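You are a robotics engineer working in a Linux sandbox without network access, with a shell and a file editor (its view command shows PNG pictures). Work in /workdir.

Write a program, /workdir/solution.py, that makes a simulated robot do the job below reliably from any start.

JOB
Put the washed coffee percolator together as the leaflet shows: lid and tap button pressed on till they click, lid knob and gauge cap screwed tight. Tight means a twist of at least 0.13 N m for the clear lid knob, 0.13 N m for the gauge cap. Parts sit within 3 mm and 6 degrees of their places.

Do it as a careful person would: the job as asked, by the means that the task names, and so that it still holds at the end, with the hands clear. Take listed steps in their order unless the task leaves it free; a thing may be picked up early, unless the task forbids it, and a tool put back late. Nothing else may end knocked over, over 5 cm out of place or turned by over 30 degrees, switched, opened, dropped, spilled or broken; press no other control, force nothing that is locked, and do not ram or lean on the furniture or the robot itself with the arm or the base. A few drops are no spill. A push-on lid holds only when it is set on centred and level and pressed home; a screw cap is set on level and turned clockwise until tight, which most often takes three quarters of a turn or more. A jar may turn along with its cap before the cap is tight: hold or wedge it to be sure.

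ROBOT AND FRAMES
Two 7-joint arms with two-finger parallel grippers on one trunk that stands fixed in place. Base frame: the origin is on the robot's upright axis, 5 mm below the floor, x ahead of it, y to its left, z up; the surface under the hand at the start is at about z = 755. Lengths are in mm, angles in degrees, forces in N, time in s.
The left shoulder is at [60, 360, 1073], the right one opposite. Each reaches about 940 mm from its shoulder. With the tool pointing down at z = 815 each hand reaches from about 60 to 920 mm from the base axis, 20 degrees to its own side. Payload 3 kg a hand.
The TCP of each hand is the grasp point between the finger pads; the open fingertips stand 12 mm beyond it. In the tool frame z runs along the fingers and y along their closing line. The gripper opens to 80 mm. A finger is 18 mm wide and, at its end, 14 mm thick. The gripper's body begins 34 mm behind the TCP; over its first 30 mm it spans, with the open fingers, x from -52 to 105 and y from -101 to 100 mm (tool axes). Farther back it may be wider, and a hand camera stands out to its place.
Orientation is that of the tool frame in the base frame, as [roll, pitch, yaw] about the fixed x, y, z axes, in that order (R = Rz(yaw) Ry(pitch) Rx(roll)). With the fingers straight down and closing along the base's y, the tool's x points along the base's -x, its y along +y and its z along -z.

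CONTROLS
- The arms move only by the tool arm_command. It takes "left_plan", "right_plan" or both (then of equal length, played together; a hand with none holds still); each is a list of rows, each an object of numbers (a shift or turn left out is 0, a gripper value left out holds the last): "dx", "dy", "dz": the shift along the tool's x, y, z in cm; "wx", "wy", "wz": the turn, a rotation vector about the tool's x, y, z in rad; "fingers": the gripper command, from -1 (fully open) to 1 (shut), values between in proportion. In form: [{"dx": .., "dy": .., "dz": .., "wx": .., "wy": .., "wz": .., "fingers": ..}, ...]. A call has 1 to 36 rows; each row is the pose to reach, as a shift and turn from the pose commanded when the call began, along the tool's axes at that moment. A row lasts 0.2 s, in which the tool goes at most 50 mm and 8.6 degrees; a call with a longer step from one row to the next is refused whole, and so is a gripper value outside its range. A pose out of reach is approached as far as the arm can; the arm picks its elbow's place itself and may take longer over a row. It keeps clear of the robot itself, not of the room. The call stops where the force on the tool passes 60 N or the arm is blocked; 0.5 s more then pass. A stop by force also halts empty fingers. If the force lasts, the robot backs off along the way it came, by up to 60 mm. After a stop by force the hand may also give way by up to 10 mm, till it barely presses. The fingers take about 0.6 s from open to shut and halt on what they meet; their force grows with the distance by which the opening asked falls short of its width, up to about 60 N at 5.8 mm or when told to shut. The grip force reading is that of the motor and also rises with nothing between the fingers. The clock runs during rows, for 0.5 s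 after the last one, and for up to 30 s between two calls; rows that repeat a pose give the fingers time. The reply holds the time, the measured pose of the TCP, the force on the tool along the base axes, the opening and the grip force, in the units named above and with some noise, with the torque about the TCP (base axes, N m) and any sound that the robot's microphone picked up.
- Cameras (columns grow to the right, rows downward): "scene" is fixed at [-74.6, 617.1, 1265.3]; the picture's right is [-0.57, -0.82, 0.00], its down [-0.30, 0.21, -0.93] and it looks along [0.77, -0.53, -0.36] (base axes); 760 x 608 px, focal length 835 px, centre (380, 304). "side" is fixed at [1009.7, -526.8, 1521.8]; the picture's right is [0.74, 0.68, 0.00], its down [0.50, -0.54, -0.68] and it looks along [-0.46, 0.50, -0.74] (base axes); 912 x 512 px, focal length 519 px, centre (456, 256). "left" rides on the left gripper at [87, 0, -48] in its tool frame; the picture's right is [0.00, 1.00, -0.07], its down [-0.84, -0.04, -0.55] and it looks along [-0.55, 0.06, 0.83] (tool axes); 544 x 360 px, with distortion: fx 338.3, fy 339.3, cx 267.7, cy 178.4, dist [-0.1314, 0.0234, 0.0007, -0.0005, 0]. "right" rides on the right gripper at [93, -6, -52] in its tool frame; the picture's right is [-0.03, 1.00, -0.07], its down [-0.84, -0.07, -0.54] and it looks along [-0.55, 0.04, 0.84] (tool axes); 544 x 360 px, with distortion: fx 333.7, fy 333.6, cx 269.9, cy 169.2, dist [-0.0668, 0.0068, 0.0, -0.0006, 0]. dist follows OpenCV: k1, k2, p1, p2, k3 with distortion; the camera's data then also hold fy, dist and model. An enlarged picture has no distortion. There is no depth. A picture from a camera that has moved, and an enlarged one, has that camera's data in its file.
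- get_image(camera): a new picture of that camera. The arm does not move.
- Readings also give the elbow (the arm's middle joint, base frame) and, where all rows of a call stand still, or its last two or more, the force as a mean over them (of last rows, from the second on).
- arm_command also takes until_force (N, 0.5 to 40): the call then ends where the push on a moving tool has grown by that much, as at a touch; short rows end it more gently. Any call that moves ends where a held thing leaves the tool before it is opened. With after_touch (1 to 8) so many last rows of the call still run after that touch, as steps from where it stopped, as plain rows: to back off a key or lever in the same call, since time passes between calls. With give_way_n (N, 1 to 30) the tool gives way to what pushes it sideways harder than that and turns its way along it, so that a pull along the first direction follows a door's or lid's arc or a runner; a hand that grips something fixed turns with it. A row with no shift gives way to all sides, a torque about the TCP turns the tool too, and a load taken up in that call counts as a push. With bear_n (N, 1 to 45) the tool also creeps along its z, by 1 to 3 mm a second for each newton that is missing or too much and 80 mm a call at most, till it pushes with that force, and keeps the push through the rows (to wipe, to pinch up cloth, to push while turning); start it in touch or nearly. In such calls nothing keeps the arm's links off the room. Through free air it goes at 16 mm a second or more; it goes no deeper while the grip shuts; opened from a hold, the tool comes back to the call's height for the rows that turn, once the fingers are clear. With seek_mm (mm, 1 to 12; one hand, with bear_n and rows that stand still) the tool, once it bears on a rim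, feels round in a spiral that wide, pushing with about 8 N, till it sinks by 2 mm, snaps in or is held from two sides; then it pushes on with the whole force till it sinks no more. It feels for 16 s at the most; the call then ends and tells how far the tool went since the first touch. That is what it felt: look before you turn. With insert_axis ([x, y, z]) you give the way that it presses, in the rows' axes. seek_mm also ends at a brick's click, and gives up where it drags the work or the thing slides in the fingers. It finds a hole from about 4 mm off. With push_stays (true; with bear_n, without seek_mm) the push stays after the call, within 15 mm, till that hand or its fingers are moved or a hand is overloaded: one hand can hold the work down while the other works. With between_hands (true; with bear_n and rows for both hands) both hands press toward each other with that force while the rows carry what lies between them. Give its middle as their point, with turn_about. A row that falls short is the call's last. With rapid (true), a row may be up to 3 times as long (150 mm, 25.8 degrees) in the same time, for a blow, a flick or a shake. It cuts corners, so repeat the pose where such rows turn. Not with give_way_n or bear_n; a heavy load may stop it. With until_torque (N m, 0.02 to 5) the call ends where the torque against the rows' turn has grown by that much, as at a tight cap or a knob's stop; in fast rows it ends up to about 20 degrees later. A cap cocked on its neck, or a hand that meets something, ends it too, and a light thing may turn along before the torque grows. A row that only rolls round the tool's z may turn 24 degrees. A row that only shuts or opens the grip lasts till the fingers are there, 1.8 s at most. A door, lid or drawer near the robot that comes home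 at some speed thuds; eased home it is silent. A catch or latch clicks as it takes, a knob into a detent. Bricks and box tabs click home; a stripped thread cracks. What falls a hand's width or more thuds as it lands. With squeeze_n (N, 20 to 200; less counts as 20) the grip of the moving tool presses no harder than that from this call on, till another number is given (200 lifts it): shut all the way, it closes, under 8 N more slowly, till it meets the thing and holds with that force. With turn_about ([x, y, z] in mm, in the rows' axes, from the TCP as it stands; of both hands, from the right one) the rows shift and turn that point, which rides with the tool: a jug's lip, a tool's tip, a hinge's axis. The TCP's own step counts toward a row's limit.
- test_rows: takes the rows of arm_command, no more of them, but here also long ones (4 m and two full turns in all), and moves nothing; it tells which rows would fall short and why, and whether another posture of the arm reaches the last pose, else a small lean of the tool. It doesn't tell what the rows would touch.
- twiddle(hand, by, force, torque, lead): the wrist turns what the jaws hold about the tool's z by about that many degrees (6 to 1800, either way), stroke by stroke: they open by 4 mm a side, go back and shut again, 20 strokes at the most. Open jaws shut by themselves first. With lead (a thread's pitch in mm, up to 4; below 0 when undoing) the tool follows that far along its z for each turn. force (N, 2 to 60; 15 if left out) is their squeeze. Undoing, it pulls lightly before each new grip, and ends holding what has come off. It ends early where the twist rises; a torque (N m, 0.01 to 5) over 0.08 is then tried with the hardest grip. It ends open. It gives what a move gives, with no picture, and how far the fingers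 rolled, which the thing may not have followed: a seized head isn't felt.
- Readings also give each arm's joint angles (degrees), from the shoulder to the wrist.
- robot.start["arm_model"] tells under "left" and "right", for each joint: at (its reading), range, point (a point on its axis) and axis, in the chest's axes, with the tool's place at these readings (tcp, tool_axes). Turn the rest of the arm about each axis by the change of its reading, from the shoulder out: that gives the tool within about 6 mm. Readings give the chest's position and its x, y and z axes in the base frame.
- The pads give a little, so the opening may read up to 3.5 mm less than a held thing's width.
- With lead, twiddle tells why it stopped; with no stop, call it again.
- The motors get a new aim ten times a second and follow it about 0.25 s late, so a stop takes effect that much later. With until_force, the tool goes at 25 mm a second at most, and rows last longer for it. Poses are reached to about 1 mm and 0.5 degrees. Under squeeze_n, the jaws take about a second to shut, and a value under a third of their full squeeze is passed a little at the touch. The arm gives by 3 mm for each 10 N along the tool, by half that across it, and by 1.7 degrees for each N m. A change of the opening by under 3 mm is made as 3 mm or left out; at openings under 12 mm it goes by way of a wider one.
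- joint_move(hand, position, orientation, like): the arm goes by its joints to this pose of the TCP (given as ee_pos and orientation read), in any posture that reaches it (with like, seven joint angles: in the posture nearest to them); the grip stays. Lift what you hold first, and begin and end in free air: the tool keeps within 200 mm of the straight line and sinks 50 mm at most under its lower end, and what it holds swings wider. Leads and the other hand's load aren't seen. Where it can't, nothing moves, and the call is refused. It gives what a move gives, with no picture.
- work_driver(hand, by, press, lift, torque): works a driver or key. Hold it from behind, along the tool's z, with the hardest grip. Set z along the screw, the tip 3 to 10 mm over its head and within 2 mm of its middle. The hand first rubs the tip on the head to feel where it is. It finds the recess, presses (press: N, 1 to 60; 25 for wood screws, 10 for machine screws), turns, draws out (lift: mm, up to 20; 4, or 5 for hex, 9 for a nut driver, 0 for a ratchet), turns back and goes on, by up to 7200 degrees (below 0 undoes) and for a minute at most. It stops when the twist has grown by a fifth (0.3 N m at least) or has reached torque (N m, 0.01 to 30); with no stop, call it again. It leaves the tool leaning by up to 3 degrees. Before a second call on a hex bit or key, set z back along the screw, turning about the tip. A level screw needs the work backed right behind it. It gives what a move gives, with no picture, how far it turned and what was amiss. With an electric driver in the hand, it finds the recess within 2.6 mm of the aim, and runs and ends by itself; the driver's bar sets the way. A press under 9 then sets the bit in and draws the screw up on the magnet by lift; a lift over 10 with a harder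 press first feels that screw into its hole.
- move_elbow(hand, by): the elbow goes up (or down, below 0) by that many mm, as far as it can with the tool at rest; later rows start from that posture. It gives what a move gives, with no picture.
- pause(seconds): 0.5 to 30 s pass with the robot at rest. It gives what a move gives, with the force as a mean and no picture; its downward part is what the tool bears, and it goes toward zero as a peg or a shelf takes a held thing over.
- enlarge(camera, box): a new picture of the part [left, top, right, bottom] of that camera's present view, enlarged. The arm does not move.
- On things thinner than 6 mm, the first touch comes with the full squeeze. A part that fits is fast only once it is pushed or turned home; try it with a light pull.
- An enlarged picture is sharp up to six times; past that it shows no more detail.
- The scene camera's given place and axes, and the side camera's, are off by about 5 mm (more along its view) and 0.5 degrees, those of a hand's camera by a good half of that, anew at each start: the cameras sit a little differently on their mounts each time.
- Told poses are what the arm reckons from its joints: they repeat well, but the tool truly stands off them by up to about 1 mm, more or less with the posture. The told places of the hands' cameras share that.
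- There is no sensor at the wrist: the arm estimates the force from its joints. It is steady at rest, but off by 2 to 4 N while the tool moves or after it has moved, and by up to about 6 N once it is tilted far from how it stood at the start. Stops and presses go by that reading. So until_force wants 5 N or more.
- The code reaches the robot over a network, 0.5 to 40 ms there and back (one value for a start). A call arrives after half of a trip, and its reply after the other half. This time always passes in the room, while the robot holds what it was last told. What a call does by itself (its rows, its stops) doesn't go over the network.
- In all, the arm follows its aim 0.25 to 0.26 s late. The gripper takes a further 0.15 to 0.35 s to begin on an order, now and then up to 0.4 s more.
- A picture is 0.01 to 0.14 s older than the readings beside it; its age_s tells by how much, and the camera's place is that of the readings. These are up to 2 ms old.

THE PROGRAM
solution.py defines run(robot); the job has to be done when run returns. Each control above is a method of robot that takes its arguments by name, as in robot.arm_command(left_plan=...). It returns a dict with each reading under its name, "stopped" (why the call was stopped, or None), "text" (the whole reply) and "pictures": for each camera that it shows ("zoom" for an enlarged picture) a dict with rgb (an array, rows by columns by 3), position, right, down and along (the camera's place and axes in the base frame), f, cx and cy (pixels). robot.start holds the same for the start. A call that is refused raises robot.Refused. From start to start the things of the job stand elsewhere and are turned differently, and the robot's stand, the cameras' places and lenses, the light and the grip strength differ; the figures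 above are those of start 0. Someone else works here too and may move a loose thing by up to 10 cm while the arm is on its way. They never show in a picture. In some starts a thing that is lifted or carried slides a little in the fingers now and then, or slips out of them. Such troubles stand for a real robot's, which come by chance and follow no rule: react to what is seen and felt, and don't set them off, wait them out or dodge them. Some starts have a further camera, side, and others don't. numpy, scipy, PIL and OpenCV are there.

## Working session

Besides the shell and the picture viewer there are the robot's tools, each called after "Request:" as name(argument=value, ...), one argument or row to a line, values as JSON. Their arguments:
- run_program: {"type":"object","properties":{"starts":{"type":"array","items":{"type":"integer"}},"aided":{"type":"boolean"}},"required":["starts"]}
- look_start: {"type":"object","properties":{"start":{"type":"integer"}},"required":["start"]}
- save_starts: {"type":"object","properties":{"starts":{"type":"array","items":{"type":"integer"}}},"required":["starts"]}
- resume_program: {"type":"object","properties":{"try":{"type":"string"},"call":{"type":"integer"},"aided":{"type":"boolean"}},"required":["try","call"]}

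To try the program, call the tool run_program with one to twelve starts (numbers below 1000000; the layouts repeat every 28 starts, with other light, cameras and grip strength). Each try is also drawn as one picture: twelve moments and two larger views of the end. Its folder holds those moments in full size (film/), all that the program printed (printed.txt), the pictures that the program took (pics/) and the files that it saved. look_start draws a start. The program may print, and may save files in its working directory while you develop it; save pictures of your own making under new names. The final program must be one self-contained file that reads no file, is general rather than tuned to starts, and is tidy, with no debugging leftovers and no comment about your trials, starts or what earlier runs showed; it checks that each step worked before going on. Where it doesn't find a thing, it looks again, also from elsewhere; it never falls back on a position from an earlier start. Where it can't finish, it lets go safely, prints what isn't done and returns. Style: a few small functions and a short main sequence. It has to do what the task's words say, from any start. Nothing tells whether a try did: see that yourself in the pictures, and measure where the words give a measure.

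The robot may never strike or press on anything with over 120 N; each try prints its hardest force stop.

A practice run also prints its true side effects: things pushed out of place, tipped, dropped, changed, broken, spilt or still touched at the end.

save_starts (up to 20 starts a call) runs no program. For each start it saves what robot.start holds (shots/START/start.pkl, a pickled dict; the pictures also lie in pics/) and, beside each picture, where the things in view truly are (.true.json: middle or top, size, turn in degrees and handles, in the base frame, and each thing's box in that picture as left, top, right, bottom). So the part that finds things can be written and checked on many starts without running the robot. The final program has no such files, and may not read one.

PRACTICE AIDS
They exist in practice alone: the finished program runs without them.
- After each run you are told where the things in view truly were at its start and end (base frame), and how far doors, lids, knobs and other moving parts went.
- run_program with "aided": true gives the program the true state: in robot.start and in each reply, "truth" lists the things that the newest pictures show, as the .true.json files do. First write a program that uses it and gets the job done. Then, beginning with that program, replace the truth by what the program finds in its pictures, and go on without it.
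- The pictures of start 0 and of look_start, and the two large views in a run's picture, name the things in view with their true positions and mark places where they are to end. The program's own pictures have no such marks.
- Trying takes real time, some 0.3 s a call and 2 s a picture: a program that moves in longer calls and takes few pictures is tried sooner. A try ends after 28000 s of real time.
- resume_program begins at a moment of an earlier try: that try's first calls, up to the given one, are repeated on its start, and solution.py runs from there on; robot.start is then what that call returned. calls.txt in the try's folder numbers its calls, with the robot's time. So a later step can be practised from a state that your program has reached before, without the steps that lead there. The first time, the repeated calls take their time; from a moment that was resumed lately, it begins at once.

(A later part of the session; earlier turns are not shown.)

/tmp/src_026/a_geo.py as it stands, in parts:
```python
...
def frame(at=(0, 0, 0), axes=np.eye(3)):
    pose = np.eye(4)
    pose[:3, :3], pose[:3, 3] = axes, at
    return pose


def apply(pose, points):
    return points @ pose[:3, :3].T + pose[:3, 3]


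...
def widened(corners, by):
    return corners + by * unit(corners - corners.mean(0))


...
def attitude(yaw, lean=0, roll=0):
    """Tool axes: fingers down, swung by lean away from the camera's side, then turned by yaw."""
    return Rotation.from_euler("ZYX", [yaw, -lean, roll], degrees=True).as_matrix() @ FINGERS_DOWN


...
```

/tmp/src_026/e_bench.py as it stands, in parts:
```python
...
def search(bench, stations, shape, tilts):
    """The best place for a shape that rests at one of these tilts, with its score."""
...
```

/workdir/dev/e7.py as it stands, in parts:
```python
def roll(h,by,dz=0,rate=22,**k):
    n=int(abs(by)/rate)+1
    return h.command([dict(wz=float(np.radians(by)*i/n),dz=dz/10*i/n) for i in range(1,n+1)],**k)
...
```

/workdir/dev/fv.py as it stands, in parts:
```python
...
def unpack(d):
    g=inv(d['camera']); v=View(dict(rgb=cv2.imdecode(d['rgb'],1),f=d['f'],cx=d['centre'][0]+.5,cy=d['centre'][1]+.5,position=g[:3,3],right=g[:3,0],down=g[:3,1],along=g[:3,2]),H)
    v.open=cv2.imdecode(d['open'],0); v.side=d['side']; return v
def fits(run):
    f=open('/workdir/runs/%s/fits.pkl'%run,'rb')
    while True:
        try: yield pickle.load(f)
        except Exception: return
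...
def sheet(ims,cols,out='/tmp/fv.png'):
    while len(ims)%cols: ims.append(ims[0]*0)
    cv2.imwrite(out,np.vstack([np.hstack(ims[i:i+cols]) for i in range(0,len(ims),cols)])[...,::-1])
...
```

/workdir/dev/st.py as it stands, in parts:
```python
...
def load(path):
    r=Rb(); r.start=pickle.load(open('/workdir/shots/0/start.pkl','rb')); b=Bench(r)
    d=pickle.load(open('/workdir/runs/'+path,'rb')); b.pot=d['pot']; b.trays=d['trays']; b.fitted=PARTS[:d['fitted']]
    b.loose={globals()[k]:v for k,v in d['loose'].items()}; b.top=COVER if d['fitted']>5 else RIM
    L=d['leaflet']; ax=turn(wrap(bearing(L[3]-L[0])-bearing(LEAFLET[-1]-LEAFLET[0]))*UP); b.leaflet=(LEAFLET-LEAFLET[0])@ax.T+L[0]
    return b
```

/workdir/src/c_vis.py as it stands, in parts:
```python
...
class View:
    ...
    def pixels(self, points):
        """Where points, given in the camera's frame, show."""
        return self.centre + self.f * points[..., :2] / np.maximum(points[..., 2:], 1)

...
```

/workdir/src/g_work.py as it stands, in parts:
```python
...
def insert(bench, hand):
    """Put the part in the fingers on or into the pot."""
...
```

```bash
cd /workdir && cat src/f_plan.py; cat dev/dbg2.py dev/mk.sh dev/lg.sh dev/rs.sh dev/sub.py dev/fv.py dev/st.py
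```

```text
# ------------------------------------------------------------------ planning

# Opposite corners of boxes in the left tool's frame that cover the gripper, and a finger with the way that it shuts.
# FOREARM: the middles of balls that cover it, along it and inward from the wrist.
GRIPPER = np.array([[(-22, -101, -100), (22, 101, -34)], [(-31, -55, -100), (31, 55, -37)],
                    [(-52, -20, -86), (0, 20, -40)], [(0, -22, -100), (106, 22, -48)],
                    [(-44, -44, -300), (44, 44, -100)], [(-62, 0, -145), (0, 68, -105)],
                    [(-12, -101, -122), (12, 0, -100)]])
FINGER = np.array([[(-9.5, -6, -4), (9.5, 14, 12)], [(-10, 0, -34), (10, 22, -4)]])
FOREARM = np.array([(0, 0), (0, 70), (-100, 55), (-200, 20)])
SLOPES = np.array([(0, 0, 1), (-.25, 0, 1), (-.6, 0, 1), (0, .3, 1), (0, -.3, 1)])
PLAY, HOVER, CAREFUL = 14, 30, 15

# way: the tool's poses at the work, straight above it, and in free air. A risk under 1 is small.
Plan = namedtuple("Plan", "risk hand way")


def droop(lean):
    """How far below the grasp point the leaning fingertips reach."""
    return 12 * np.cos(np.radians(lean)) + 9.5 * abs(np.sin(np.radians(lean)))


def around(pose, held):
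    """Tool poses all round a part's axis, with the part at pose and, in the tool's frame, at held."""
    return [pose @ frame(axes=turn(angle * UP)) @ inv(held) for angle in range(0, 360, 15)]


def grasps(bench, part, pose, lean, over=1.5):
    """Tool poses for taking a part that stands, lies or is upside down, with the fingertips so far over the ground."""
    shape = part.shape
    if 45 < tilt(pose) < 135:
        point = apply(pose, max(shape.height - 14, .6 * shape.height) * UP)
        point[2] = max(point[2] - 9, apply(pose, shape.cloud)[:, 2].min() + over) + droop(lean)
        return [frame(point, attitude(bearing(pose[:3, 2]) + flip, lean)) for flip in (0, 180)]
    if tilt(pose) > 90:
        pose = flipped(shape, pose)
    height = max(part.grip * bench.scale, droop(lean) + over)
    return around(pose, inv(frame(height * UP, attitude(180, lean))) @ frame(axes=bench.scale * np.eye(3)))


def strain(hand, pose):
    """How near a tool pose comes to the arm's limits; about 1 at them."""
    yaw, lean, roll = hand.angles(pose)
    wound, crossed = (yaw - hand.easy_yaw(pose)) / 145, min(pose[1, 3] * hand.sign, 0) / 170
    along, stretch = hand.forearm(pose)[1], hand.stretch(pose)
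    hinge = np.cross(along, pose[:3, 2])
    bent = norm(hinge) + hinge @ unit(np.cross(UP, along))
    return (np.exp(np.minimum([(stretch - 10) / 6, -(stretch + 470) / 15, (.5 - bent) / .08], 16)).sum() + crossed ** 2
            + wound ** 10 + .1 * wound ** 2 + (lean / 50) ** 2 + (lean / 72) ** 12 + (roll / 30) ** 2 + hand.failures / 2)


def clearance(hand, tool, lifts, points, opening):
    """For each lift of the tool, the gap between the gripper and the nearest of the points."""
    finger = FINGER + opening / 2 * Y
    boxes = np.float32(np.vstack([GRIPPER * [1, hand.sign, 1], finger, finger * [1, -1, 1]]))
    middles = np.float32((tool[:3, 3] + lifts) @ tool[:3, :3])[:, None] + boxes.mean(1)
    x, y, z = (abs(row - middles[..., k, None]) - np.ptp(boxes, axis=1)[:, k, None] / 2
               for k, row in enumerate(np.float32(tool[:3, :3].T @ points.T)))
    return np.maximum(np.maximum(x, y), z).min((1, 2), initial=99)


def arm_clearance(hand, tool, lifts, points):
    """The least gap between the forearm and the points, over these lifts of the tool."""
    wrist, along = hand.forearm(tool)
    balls = wrist + FOREARM @ [along, hand.sign * unit(np.cross(tool[:3, 2], along))]
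    return cdist((balls + lifts[:, None]).reshape(-1, 3), points).min(initial=999) - 57


def danger(*gaps):
    """The risk of passing things by these gaps."""
    overlaps = np.negative(gaps).clip(None, 20)
    return (np.exp(overlaps / 4) + overlaps.clip(0)).sum()


def plan(bench, hand, tools, opening, load=None, rise=HOVER):
    """The safest of these tool poses, with a way from it straight up by rise and then on into free air.

    load is the shape and pose of a part that is in the fingers on that way.
    """
    shape, pose = load or (None, None)
    points = bench.obstacles(but=shape)
    points = points[norm((points - tools[0][:3, 3])[:, :2], axis=1) < 300]
    summit, best = np.vstack(bench.percolator())[:, 2].max(), Plan(np.inf, hand, [])
    for least, tool in sorted(((strain(hand, tool), tool) for tool in tools), key=first):
        if least >= best.risk:
            break
        belly = tool[2, 3] + (GRIPPER * tool[2, :3]).min(1).sum(1).min()
        lowest = min(belly - 25, tool[2, 3] - 37, apply(pose, shape.cloud)[:, 2].min() if load else np.inf)
        below = danger(belly - bench.pot[2, 3] - 3, *clearance(hand, tool, CENTRE[None], points, opening))
        for slope in SLOPES:
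            if least + below + .1 * norm(slope[:2]) >= best.risk:
                continue
            lifts = rise * UP + np.linspace(0, max(summit + 25 - lowest - rise, 2) * slope, 7)
            way = [tool, shifted(tool, lifts[0]), shifted(tool, lifts[-1])]
            gaps = [clearance(hand, tool, lifts, points, opening).min(),
                    arm_clearance(hand, tool, np.vstack([CENTRE, lifts[:3]]), points)]
            if load:
                x, y, z = (apply(inv(pose), points - lifts[:, None]) - shape.middle).T
                gaps.append(np.maximum(np.hypot(x, y) - shape.radius, abs(z) - shape.height / 2).min())
            risk = max(least, strain(hand, way[2])) + below + danger(*gaps) + .1 * norm(slope[:2])
            best = min(best, Plan(risk, hand, way), key=first)
    return best


def plan_insertion(bench, hand, load):
    """The way down to where a held part rests on the pot, or as far as the gripper has room."""
    part, held, _ = load
    pose, lifts = bench.place(part, part.rest - 3), grid([0], [0], np.arange(max(part.mouth - part.rest - 2, 1)))
    clear = clearance(hand, pose @ inv(held), lifts, apply(bench.place(part, 0), part.mark.cloud), part.width + PLAY)
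    short = lifts[np.flatnonzero(clear < (6 if part.mark is RIM else 1)).max(initial=0)]
    pose = shifted(pose, short)
    rise = bench.place(part, part.mouth + 15)[2, 3] - pose[2, 3]
    return plan(bench, hand, around(pose, held), part.width + PLAY, (part.shape, pose), rise)


def plan_laying(bench, hand, load, spot):
    """The way to lay a part on its side at a spot, turned so that it can be taken from there to be stood up."""
    part, held, taken = load
    lean, options = hand.angles(taken @ inv(held))[1] + 70 * (tilt(taken) > 135), []
    for yaw, taker in product(range(0, 360, 30), bench.hands):
        cloud = apply(frame(axes=attitude(yaw, lean)) @ held, part.shape.cloud)
        tool = frame(spot - [*cloud.mean(0)[:2], cloud[:, 2].min()], attitude(yaw, lean))
        retake = grasps(bench, part, tool @ held, -41)[0]
        options.append((strain(hand, tool) + strain(taker, retake), tool, taker, retake))
    plans = []
    for _, tool, taker, retake in sorted(options, key=first)[:5]:
        down, up = (plan(bench, either, [pose], part.width + PLAY, (part.shape, tool @ held), 20)
                    for either, pose in ((hand, tool), (taker, retake)))
        plans.append(down._replace(risk=down.risk + up.risk))
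    return min(plans, key=first)


def plan_setting_down(bench, hand, load, elsewhere=True):
    """The way down to a free place on a tray."""
    part, held, taken = load
    shares = grid(*[np.linspace(.15, .85, 22)] * 2)
    spots = np.vstack([a + shares @ [b - a, d - a] for a, b, _, d in bench.trays])
    spots[:, 2] = bench.ground(spots)
    room = KDTree(bench.obstacles(but=part.shape)[:, :2]).query(spots[:, :2])[0]
    if elsewhere:
        room = np.minimum(room, part.shape.radius + norm(spots - taken[:3, 3], axis=1) / 3)
    plans = []
    for spot in spots[peaks(room - 50 * ((spots[:, 1] - bench.pot[1, 3]) * hand.sign < 0), spots, 4, 50)]:
        pose = frame(spot, bench.pot[:3, :3])
        plans.append(plan_laying(bench, hand, load, spot) if tilt(taken) > 45 else
                     plan(bench, hand, around(pose, held), part.width + PLAY, (part.shape, pose), 20))
    return min(plans, key=first)


def plan_pick(bench, part, plan_next):
    """The hand and the grasp that are safest both for picking a part and for what follows.

    A small part that stands by a tray's rim may also be taken by its upper half.
    """
    pose, picks, plans = bench.loose[part.shape], [], []
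    leans = (0, 8, 16, 23, 29, 35) if tilt(pose) < 45 else (-45, -37, -25, 0, 24) if tilt(pose) < 135 else [-45]
    styles = [(lean, 1.5) for lean in leans]
    if tilt(pose) < 45 and 18 < part.shape.height < 30:
        styles += [(0, 10.5), (12, 10.5), (23, 10.5)]
    for hand, (lean, over) in product(bench.hands, styles):
        tools = grasps(bench, part, pose, lean, over)
        for group in [tools] if len(tools) > 2 else zip(tools):
            risk, _, way = plan(bench, hand, group, part.width + PLAY, (part.shape, pose))
            picks.append(Plan(risk + (over > 5), hand, way))
    for risk, hand, way in sorted(picks, key=first):
        if not plans or risk < min(map(first, plans)):
            plans.append(Plan(risk + plan_next(bench, hand, Load(part, inv(way[0]) @ pose, pose)).risk, hand, way))
    return min(plans, key=first)


def plan_slide(bench, part):
    """The way for shut fingers onto a part's top, and the short shift that gives the part most room."""
    pose, others = bench.loose[part.shape], KDTree(bench.obstacles(but=part.shape))
    plans = [plan(bench, hand, grasps(bench, part, pose, lean, part.shape.height + 1), 0, (part.shape, pose))
             for hand, lean in product(bench.hands, (0, 12, 23))]
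    shifts = [25 * heading(angle) for angle in range(0, 360, 15)]
    return min(plans, key=first), max(shifts, key=lambda shift: others.query(pose[:3, 3] + shift)[0])


def plan_handle(bench, hand, turned=0):
    """The way to the pot's handle on the hand's side, leaning as far from the pot as there is room."""
    point = apply(bench.pot, 92 * heading(turned - HANDLE * hand.sign) + 177 * UP)
    tools = [frame(point, attitude(bearing(bench.pot[:3, 3] - point), lean)) for lean in (52, 42, 32)]
    return min((plan(bench, hand, [tool], 74) for tool in tools), key=lambda planned: max(planned.risk, 3))


def pot_shifts(bench):
    """The shifts after which the pot stands clear of all else, between the trays."""
    others, skin = KDTree(bench.surroundings()), np.vstack(bench.percolator())[::3]
    shifts = [length * heading(angle) for length in (35, 65, 95, 125) for angle in range(0, 360, 15)]
    return [shift for shift in shifts if bench.inset(bench.pot[:3, 3] + shift) > 70
            and all(others.query(skin + share * shift, distance_upper_bound=11)[0].min() > 10 for share in (1, .6))]


# ---------------- dev instrumentation
import pickle, time, sys, traceback
np.set_printoptions(precision=2, suppress=True, linewidth=200)
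MAXA=5; TRUTH={}; ST=dict(n=0,t=0,k=0,bench=None); LOG=open('log.txt','w'); FITS=open('fits.pkl','wb')
NM={LID:'percolator lid',STEM:'pump stem',BASKET:'coffee basket',SPREADER:'spreader plate',TUBE:'gauge tube',BUTTON:'tap button',KNOB:'clear lid knob',COLLAR:'brass collar',CAP:'gauge cap',SPRING:'basket spring'}
SN={v:k for k,v in list(globals().items()) if isinstance(v,Shape)}
def log(*a): print('#%d t%.0f'%(ST['n'],ST['t']),*a,file=LOG,flush=True)
def tr(shape):
    t=TRUTH.get(NM.get(shape)); return '' if not t else 'true %s tilt %s z%s yaw %s'%(t['centre'],t.get('tilt'),t.get('foot_top_z'),t.get('yaw'))
class Spy:
    def __init__(s,robot):
        s.robot=robot; s.start=robot.start; s.Refused=robot.Refused; s.see(robot.start)
    def see(s,r):
        ST['t']=r.get('t',ST['t'])
        for t in r.get('truth') or []: TRUTH[t['name']]=t
    def __getattr__(s,name):
        def call(**k):
            r=getattr(s.robot,name)(**k); ST['n']+=1; s.see(r)
            if name=='arm_command':
                side='left' if 'left_plan' in k else 'right'; o={a:b for a,b in k.items() if 'plan' not in a and a!='insert_axis'}
                ex=[l[:130] for l in r['text'].split('\n') if not l.startswith(('left_','right_','chest','t:','stops so')) and 'joints allow' not in l and 'hardest press' not in l and 'head pan' not in l]
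                if o or ex or set(k[side+'_plan'][0])=={'wz','dz'} and len(k[side+'_plan'])==1: log('  ',side,o,np.array(r[side+'_ee_pos']),'yaw %.0f'%wrap(r[side+'_orientation'][2]-180),'F',r[side+'_force'],'Tz',r[side+'_ft_torque'][2],'w',r[side+'_gripper_width'],ex or '')
                if sys._getframe(3).f_code.co_name=='pick': log('  lifted F',r[side+'_force'],r[side+'_ft_torque'])
            return r
        return call
def pack(v): return dict(rgb=cv2.imencode('.png',v.rgb)[1],f=v.f,centre=v.centre,camera=v.camera,open=cv2.imencode('.png',v.open)[1],side=v.hand.side)
_fit=fit
def fit(views,shape,pose,freedom,about=None):
    p,f=_fit(views,shape,pose,freedom,about); who=sys._getframe(1).f_code.co_name
    if who in('<listcomp>','<dictcomp>','fit_resting'): who=sys._getframe(2).f_code.co_name
    if who=='see_load': ST.setdefault('fs',[]).append(f)
    if who not in('search',):
        A=np.eye(3) if about is None else about[:3,:3]
        if who!='see_load' or ST.get('last')!=ST['n']:
            ST['last']=ST['n']; pickle.dump((ST['n'],who,SN[shape],[pack(v) for v in views],pose,freedom,about,p,f),FITS); FITS.flush()
            log(' fit',who,SN[shape],f,'d',(apply(p,shape.middle)-apply(pose,shape.middle))@A,'at',apply(p,shape.middle).round(1),'tilt %.1f'%tilt(p),tr(shape))
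    return p,f
def spy(name,after):
    f=globals()[name]
    def g(*a,**k):
        r=f(*a,**k); after(r,*a); return r
    globals()[name]=g
def showplan(tag):
    def a(r,*_):
        if sys._getframe(2).f_code.co_name not in('plan_pick','risk','remedies'): log(' ',tag,r.hand.side,'risk %.2f'%r.risk,r.way[0][:3,3],r.hand.angles(r.way[0]),'up',(r.way[2]-r.way[0])[:3,3].round())
    return a
for n in('plan_pick','plan_insertion','plan_setting_down'): spy(n,showplan(n))
spy('search',lambda r,b,st,sh,ti: log(' search',SN[sh],'%.2f'%r[0],*([apply(r[1],sh.middle).round(),'tilt %.0f'%tilt(r[1])] if r[1] is not None else []),tr(sh)))
spy('carry_pot',lambda r,b,a,s: log(' carried pot',a,s))
spy('see_load',lambda r,b,h: log(' load',h.load[1][:3,3],'swing %.1f'%np.degrees(np.arctan2(h.load[1][0,2],-h.load[1][2,2])),'at',apply(h.pose@h.load[1],h.load[0].shape.middle).round(1),'H',np.array(ST['fs'][-6:]).mean(1)))
spy('slide',lambda r,*a: log(' slid',a[3],tr(COLLAR)))
def potlog(r,b,*_):
    t=TRUTH.get('coffee percolator'); log(' pot',b.pot[:3,3],'S %.3f face %.1f'%(b.scale,bearing(b.pot[:3,0])),*(['true',(np.array(t['centre'])-25.4*b.scale*heading(t['yaw']-90))[:2],t['foot_top_z'][0],wrap(t['yaw']-90)] if t else []))
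spy('check_pot',potlog)
_rem=remedies
def remedies(b,p):
    r=list(_rem(b,p)); log(' remedies',[('%.1f'%min(k,99),f.func.__name__[:5],f.args[1].name[-6:] if f.args[1] else f.args[2][:2].round()) for k,f in r]); return r
_mount=mount
def mount(b,part,again):
    if again>=MAXA: raise SystemExit("too many attempts")
    log('==',part.name,'again' if again else '')
    pickle.dump(dict(pot=b.pot,leaflet=b.leaflet[[0,1,2,-1,-2,len(b.leaflet)//2]],trays=b.trays,fitted=len(b.fitted),loose={SN[k]:v for k,v in b.loose.items()},surveys=b.surveys,hands=[(h.mount,h.bias) for h in b.hands]),open('state%d.pkl'%ST['n'],'wb'))
    try: _mount(b,part,again)
    except Trouble as e: log('!! TROUBLE',e,'@',[f.name for f in traceback.extract_tb(e.__traceback__)][2:],tr(part.shape)); raise
    log(' done',tr(part.shape))
_run=run
def run(robot):
    t0=time.process_time()
    try: _run(Spy(robot))
    except SystemExit as e: print(e)
    print('t',ST['t'],'calls',ST['n'],'cpu %.0f'%(time.process_time()-t0))
#!/bin/bash
cd /workdir; cat src/[a-z]_*.py "$@" > solution.py; python3 -m pyflakes solution.py 2>/dev/null; python3 -c "
import os;os.chdir('/tmp');exec(open('/workdir/solution.py').read())"; wc -l solution.py
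#!/bin/bash
# lg.sh run from to : compact log between call numbers
awk -v a=${2:-0} -v b=${3:-99999} '{n=substr($1,2)+0} n>=a&&n<=b' /workdir/runs/$1/log.txt | grep -v -e "\['hardest press[^,]*,[^,]*$" -e 'fit check_pot' -e " pot \[" | sed -e "s/ t[0-9]* */ /; s/\.0\([],]\)/\1/g; s/[{}',]//g; s/  */ /g; s/\[ /[/g; s/ \]/]/g; s/ yaw [-0-9.]*$//; s/stopped in row \([0-9]*\) ([a-z]* hand): the \(force\|torque\).*/STOP \2]/; s/until_//; s/.head pan.*//" | cut -c1-${W:-190}
#!/bin/bash
# rs.sh statefile [script]: build a solution that resumes with that state
cd /workdir; python3 -c "print('STATE=',repr(open('$1','rb').read()))" > /tmp/state.py
cat > /tmp/cont.py <<'F'
def run(robot):
    b=rebuild(Spy(robot),STATE); print(all(persist(b,mount,p) for p in PARTS[len(b.fitted):])); b.park()
F
dev/mk.sh dev/dbg2.py dev/res.py /tmp/state.py ${2:-/tmp/cont.py}
def sub(f,a,b):
    f='/workdir/src/'+{'a':'a_geo','b':'b_shapes','c':'c_vis','d':'d_hand','e':'e_bench','f':'f_plan','g':'g_work'}[f]+'.py'
    s=open(f).read(); assert s.count(a)==1,(f,a,s.count(a)); open(f,'w').write(s.replace(a,b))
"""fv.py RUN n [n...] -> /tmp/fv.png : draw logged fits"""
import sys,pickle,glob
exec(''.join(open(f).read() for f in sorted(glob.glob('/workdir/src/[a-z]_*.py'))))
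np.set_printoptions(precision=2, suppress=True, linewidth=200)
class H: mount=np.eye(4); bias=np.zeros(3)
def unpack(d):
    g=inv(d['camera']); v=View(dict(rgb=cv2.imdecode(d['rgb'],1),f=d['f'],cx=d['centre'][0]+.5,cy=d['centre'][1]+.5,position=g[:3,3],right=g[:3,0],down=g[:3,1],along=g[:3,2]),H)
    v.open=cv2.imdecode(d['open'],0); v.side=d['side']; return v
def fits(run):
    f=open('/workdir/runs/%s/fits.pkl'%run,'rb')
    while True:
        try: yield pickle.load(f)
        except Exception: return
def draw(v,shape,pose,size=500,crop=True,dots=True):
    p=v.camera@pose; px=v.trace(v.outline(shape,p,7),p)[0]
    c=(px.max(0)+px.min(0))/2; h=(px.max(0)-px.min(0)).max()*.62+10
    if not crop or h>v.size[0]/2: c=v.size/2; h=v.size[0]/2
    k=size/2/h; M=np.array([[k,0,size/2-k*c[0]],[0,k,size*.4-k*c[1]]])
    im=cv2.warpAffine(v.rgb,M,(size,int(size*.8)),flags=cv2.INTER_CUBIC)
    if dots:
        for q in px: cv2.circle(im,tuple(np.int32((M@[*q,1])*16)),14,(255,0,0),-1,cv2.LINE_AA,4)
    return im
def sheet(ims,cols,out='/tmp/fv.png'):
    while len(ims)%cols: ims.append(ims[0]*0)
    cv2.imwrite(out,np.vstack([np.hstack(ims[i:i+cols]) for i in range(0,len(ims),cols)])[...,::-1])
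if __name__=='__main__':
    ims=[]; jobs=[]
    for a in sys.argv[1:]:
        if '_' in a: jobs.append((a,[]))
        else: jobs[-1][1].append(a)
    for run,ns in jobs:
        for n,who,sn,vs,pose,fr,ab,p,f in fits(run):
            if str(n) in ns or str(n)+sn in ns:
                for d,ff in zip(vs,f):
                    im=draw(unpack(d),globals()[sn],p); cv2.putText(im,'%s %d %s %s %.2f'%(run[9:],n,who,sn,ff),(4,14),0,.5,(255,255,0),1); ims.append(im)
    sheet(ims,min(len(ims),3 if len(ims)!=4 else 2))
"""bench from a logged state"""
import sys,glob,pickle; sys.path.insert(0,'/workdir/dev')
for f in sorted(glob.glob('/workdir/src/[a-z]_*.py')): exec(open(f).read())
np.set_printoptions(precision=1, suppress=True, linewidth=200)
class Rb: pass
def load(path):
    r=Rb(); r.start=pickle.load(open('/workdir/shots/0/start.pkl','rb')); b=Bench(r)
    d=pickle.load(open('/workdir/runs/'+path,'rb')); b.pot=d['pot']; b.trays=d['trays']; b.fitted=PARTS[:d['fitted']]
    b.loose={globals()[k]:v for k,v in d['loose'].items()}; b.top=COVER if d['fitted']>5 else RIM
    L=d['leaflet']; ax=turn(wrap(bearing(L[3]-L[0])-bearing(LEAFLET[-1]-LEAFLET[0]))*UP); b.leaflet=(LEAFLET-LEAFLET[0])@ax.T+L[0]
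    return b
```

```bash
cd /workdir && for r in 033_start28 033_start57 033_start34 033_start10 026_start25; do echo "== $r"; awk '/== lid knob/,/== tap button/' runs/$r/log.txt | grep -e torque -e "{} " -e '==' -e ' pot \[' | sed -e "s/stopped in row \([0-9]*\).*/STOP\1/" | python3 -c "
import sys,re
out=[]
for l in sys.stdin:
    if '==' in l: out.append('\n'+l.split('==')[1].strip()+':'); continue
    if ' pot [' in l: out.append('[face %s]'%re.search(r'face (\S+)',l)[1]); continue
    m=re.search(r'yaw (\S+) F.*Tz (\S+)',l)
    if 'until_torque' in l: out.append(('S%s(%s,%s)'%(re.search(r'STOP(\d+)',l)[1],m[1],m[2])) if 'STOP' in l else '.')
    else: out.append(m[2])
print(' '.join(out))"; done
```

```text
== 033_start28

lid knob: [face -171.5] [face -171.5] . . . . . . . S5(-88,-0.11) 0.14 0.53 0.46 [face 169.0] 
gauge tube: [face 169.0] 
gauge cap: [face 169.0] [face 168.5] . . . . . . . . . . . . . . . . . . . . . . . S4(42,0.01) 0.19 0.44 0.35 [face 167.5] 
tap button:
== 033_start57

lid knob: [face -167.0] [face -167.0] . . . . . . . . . S6(-92,-0.01) 0.15 0.63 0.95 [face -170.0] 
gauge tube: [face -170.0] 
gauge cap: [face -170.0] [face -170.0] . . . . . . . . . . . . . . . S8(32,0.14) 0.05 0.12 0.03 0.1 0.5 1.27 [face -170.0] 
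tap button:
== 033_start34

lid knob: [face -160.0] [face -160.0] . . . . . . . . S3(-68,-0.02) 0.14 0.46 0.47 [face -160.0] 
gauge tube: [face -160.0] 
gauge cap: [face -160.0] [face -160.0] . . . . . . . . . . . . . . . . . . . . . . S5(62,-0.06) 0.54 0.47 [face -161.0] 
tap button:
== 033_start10

lid knob: [face -170.5] [face -170.5] . . . . . . . S12(-140,0.17) 0.63 0.37 0.35 [face 176.5] 
gauge tube: [face 176.5] 
gauge cap: [face 176.5] [face 177.0] . . . . . . . . . . . . . . . . . . . . . . . S2(65,0.04) 0.18 0.8 [face 176.0] 
tap button:
== 026_start25

lid knob: [face 165.0] [face 164.5] . . . . . . S7(-135,-0.1) 0.03 0.28 0.17 0.14 0.11 0.19 0.5 [face 165.0] 
gauge tube: [face 165.0] 
gauge cap: [face 165.0] [face 165.0] . . . . . . . . . . . . . . . . . . S4(0,0.24) 0.53 0.46 0.57 [face 163.5] 
tap button:
```

```bash
cd /workdir && OMP_NUM_THREADS=1 python3 dev/fv.py 033_start28 123 131; W=200 dev/lg.sh 033_start28 105 150 | head -40
```

```text
#106 plan_pick left risk 0.60 [500.57 252.32 774.98] [-150. 8. 0.] up [0. 0. 242.]
#112 fit take_hold SPRING [0.56 0.66] d [-0.03 -0.54 1.28] at [500.5 251.8 769.8] tilt 1.6 true [502 252 770] tilt 0 z[761 779]
#112 fit take_hold SPRING [0.64 0.4] d [-0.48 -1.02 -0.23] at [500.1 251.3 767.8] tilt 0.0 true [502 252 770] tilt 0 z[761 779]
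#114 left force: 6 [499.5 251.5 773.9] yaw -150 F [1.1 0.4 2.4] Tz -0.23 w 31.0 
#115 left squeeze_n: 45 [499.7 251.5 774.] yaw -150 F [0.5 0.1 2] Tz -0.3 w 15.8 
#116 lifted F [0.7 1.8 2] [0.14 0.13 -0.09]
#117 plan_insertion left risk 0.29 [664.77 13. 930.09] [-66.3 7.8 0.] up [0. 0. 87.]
#123 fit see_load SPRING [0.15 0.16] d [-0.29 0.09 -0.04] at [664.5 12.2 975.8] tilt 0.2 true [664 14 978] tilt 0 z[969 988]
#123 load [-4.53 0.25 10.57] swing -1.3 at [666.4 8.2 981.2] H [0.15 0.44 0.47 0.43 0.47 0.36]
#124 fit see_site RIM [0.51] d [0.21 0.16 0.] at [665.1 13. 955.1] tilt 0.0 
#128 left force: 6 [663.2 17.4 966.7] yaw -66 F [-0.6 1.1 1.2] Tz -0.04 w 15.8 ["STOP force]
#131 fit see_load SPRING [0.62 0.43] d [0.23 0. 0.38] at [666.2 9.5 981.] tilt 6.7 true [664 16 978] tilt 0 z[969 987]
#131 load [-4.31 0.26 10.95] swing -1.3 at [666.2 9.5 981.] H [0.52 0.5 0.51 0.45 0.46 0.38]
#132 fit see_site RIM [0.57] d [0.11 -0.01 0.] at [665. 12.8 955.1] tilt 0.0 
#136 left force: 6 [663.1 15.9 966.9] yaw -66 F [0.1 1.3 1.4] Tz -0.17 w 15.8 ["STOP force]
#139 fit see_load SPRING [0.51 0.42] d [0.07 -0. -0.2] at [665.9 9.9 981.3] tilt 6.1 true [663 16 978] tilt 0 z[969 988]
#139 load [-3.42 0.58 12.48] swing -4.0 at [666.1 10.2 979.5] H [0.46 0.47 0.49 0.56 0.44 0.38]
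#140 fit see_site RIM [0.6] d [0.05 0.17 0.] at [664.9 13. 955.1] tilt 0.0 
#144 left force: 6 [663.9 14.5 966.5] yaw -66 F [0.8 0.7 1.5] Tz -0.15 w 15.8 ["STOP force]
#147 fit see_load SPRING [0.6 0.38] d [-0.17 -0.07 -0.02] at [666.5 9.4 979.7] tilt 3.9 true [664 15 978] tilt 0 z[969 988]
#147 load [-3.61 0.5 12.46] swing -3.9 at [666.5 9.4 979.7] H [0.49 0.43 0.48 0.37 0.48 0.38]
#148 fit see_site RIM [0.61] d [-0.08 -0.31 0.] at [664.8 12.5 955.1] tilt 0.0 
```

View /tmp/fv.png

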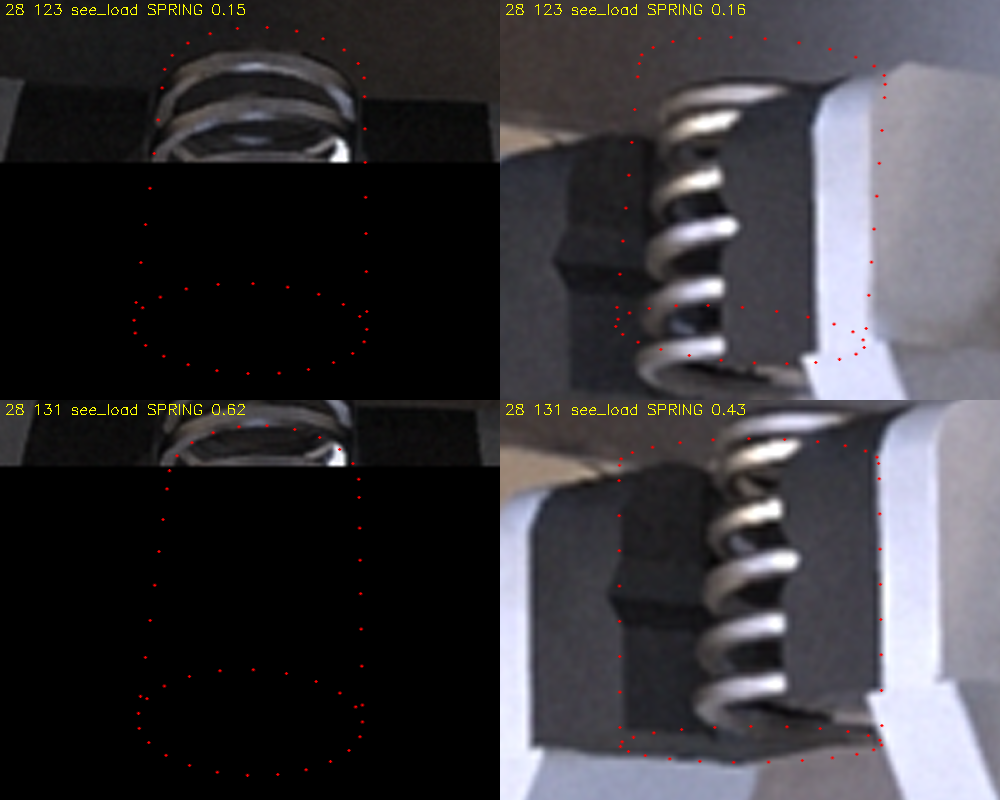

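```bash
cd /workdir && for r in 033_start57 033_start34; do n=$(grep -m1 'in the way' runs/$r/log.txt | cut -d' ' -f1 | tr -d '#'); W=200 dev/lg.sh $r $((n-12)) $((n+70)) | grep -v search | head -16; ls runs/$r/state*; done
```

```text
#88 fit shows_at STEM [0.67] d [1.4 -0.46 -0.49] at [658.6 150.9 864.7] tilt 0.0 true [658 151 865] tilt 0 z[785 945]
#88 done true [658 151 865] tilt 0 z[785 945]
#88 == basket spring 
#91 plan_pick left risk 1.05 [651.66 317.99 762.33] [-30. 8. -0.] up [-130. 0. 247.]
#97 fit take_hold SPRING [0.53 0.6] d [1.2 -1.02 -1.35] at [652.9 317. 754.4] tilt 2.1 true [652 319 756] tilt 0 z[746 765]
#97 fit take_hold SPRING [0.52 0.55] d [0.8 -0.75 -0.51] at [652.5 317.2 754.9] tilt 0.0 true [652 319 756] tilt 0 z[746 765]
#99 left force: 6 [652.6 316.3 766.4] yaw -30 F [0.1 -0.8 2] Tz -0.02 w 31.6 ["STOP force]
#100 left force: 6 [652.4 316.3 766.4] yaw -30 F [-0.2 -0.4 2.2] Tz 0.09 w 31.6 ["STOP force]
#100 !! TROUBLE something is in the way of the basket spring @ [fetch pick take_hold reach need] true [652 318 756] tilt 0 z[746 765]
#104 == basket spring again
#132 plan_pick left risk 2.22 [649.24 312.67 770.61] [-45. 12. -0.] up [0. 0. 239.]
#138 fit take_hold SPRING [0.67 0.59] d [0.96 -1.1 -0.91] at [650.2 311.6 754.6] tilt 1.3 true [649 314 756] tilt 0 z[746 765]
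#138 fit take_hold SPRING [0.66 0.55] d [0.86 -0.9 -0.61] at [650.1 311.8 754.8] tilt 0.0 true [649 314 756] tilt 0 z[746 765]
#140 left force: 6 [650. 311.6 769.4] yaw -45 F [0.3 0.5 0.9] Tz 0.1 w 31.6 
#141 left squeeze_n: 45 [650. 311.6 769.5] yaw -45 F [0.4 0.6 1.1] Tz 0.09 w 15.6 
#142 lifted F [-0.1 0 -0.9] [0.12 -0.03 0.03]
runs/033_start57/state104.pkl
runs/033_start57/state157.pkl
runs/033_start57/state188.pkl
runs/033_start57/state219.pkl
runs/033_start57/state252.pkl
runs/033_start57/state30.pkl
runs/033_start57/state308.pkl
runs/033_start57/state411.pkl
runs/033_start57/state450.pkl
runs/033_start57/state577.pkl
runs/033_start57/state88.pkl
#124 carried pot 0 [-0. -65. 0.]
#124 plan_pick left risk 1.95 [806.6 254.59 774.73] [45. 16. -0.] up [-53. 0. 241.]
#130 fit take_hold SPRING [0.61 0.63] d [1.98 4.11 -1.35] at [808.6 258.7 766.6] tilt 3.6 true [806 256 768] tilt 0 z[759 778]
#130 fit take_hold SPRING [0.55 0.55] d [1.02 3.15 -0.58] at [807.6 257.7 767.3] tilt 0.0 true [806 256 768] tilt 0 z[759 778]
#132 left force: 6 [807.5 257.9 781.8] yaw 45 F [0.1 1.7 2.7] Tz -0.04 w 31.3 ["STOP force]
#133 left force: 6 [807.7 257.8 781.6] yaw 45 F [0.3 1.6 2.1] Tz -0.11 w 31.3 ["STOP force]
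#133 !! TROUBLE something is in the way of the basket spring @ [fetch pick take_hold reach need] true [807 256 768] tilt 0 z[759 778]
#137 == basket spring again
#165 plan_pick left risk 2.07 [810.64 251.6 783.42] [-0. 12. 0.] up [0. 0. 232.]
#171 fit take_hold SPRING [0.57 0.68] d [1.44 1.06 -0.94] at [812.1 252.7 767.2] tilt 3.8 true [811 252 768] tilt 0 z[759 778]
#171 fit take_hold SPRING [0.55 0.67] d [-0.04 0.92 0.4] at [810.6 252.5 768.3] tilt 0.0 true [811 252 768] tilt 0 z[759 778]
#173 left force: 6 [810.6 251.9 783.7] yaw -0 F [-0.4 0.8 0.8] Tz 0.03 w 31.3 
#177 left squeeze_n: 45 [810.7 252.5 783.1] yaw 0 F [1.4 0.8 1.8] Tz 0.03 w 15.1 
#178 lifted F [-0.3 0.4 -1.1] [-0.08 -0.09 0.08]
#179 plan_insertion left risk 0.34 [744.18 34.37 930.56] [-84.9 11.8 -0.1] up [0. 0. 85.]
#185 fit see_load SPRING [0.5 0.32] d [0.05 -0.27 -0.13] at [743.5 34.6 974.5] tilt 0.2 true [744 34 975] tilt 0 z[965 984]
runs/033_start34/state108.pkl
runs/033_start34/state137.pkl
runs/033_start34/state195.pkl
runs/033_start34/state228.pkl
runs/033_start34/state259.pkl
runs/033_start34/state289.pkl
runs/033_start34/state30.pkl
runs/033_start34/state347.pkl
runs/033_start34/state442.pkl
runs/033_start34/state474.pkl
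runs/033_start34/state627.pkl
```

```bash
cd /workdir && cat > /tmp/x.py <<'F'
import sys; sys.path.insert(0,'/workdir/dev')
from fv import *
import st
ims=[]
for run,n,state,at,yaw,lean in (('033_start57',97,'state88.pkl',[652.6,316.3,766.4],-30,8),('033_start34',130,'state137.pkl',[807.5,257.9,781.8],45,16)):
    b=st.load(run+'/'+state)
    for k,who,sn,vs,pose,fr,ab,p,f in fits(run):
        if k==n:
            for d in vs:
                v=unpack(d); im=cv2.resize(v.rgb,None,fx=500/v.size[0],fy=500/v.size[0]); s=500/v.size[0]
                tool=frame(at,attitude(yaw,lean))
                for side in(-1,1):
                    q=apply(tool,np.array([[-9,15.5*side,12],[9,15.5*side,12],[9,29.5*side,12],[-9,29.5*side,12]]))
                    cv2.polylines(im,[np.int32(v.pixels(apply(v.camera,q))*s)],True,(255,0,0),1)
                for c in b.trays:
                    for by in(0,-9):
                        cc=widened(c,by); q=np.vstack([np.linspace(a,e,200) for a,e in zip(cc,np.roll(cc,1,0))])
                        for px in v.pixels(apply(v.camera,q))*s: cv2.circle(im,tuple(np.int32(px.clip(-999,9999))),1,(255,255,0),-1)
                ims.append(im)
            break
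sheet(ims,2)
F
OMP_NUM_THREADS=1 python3 /tmp/x.py
```

```text
(no output)
```

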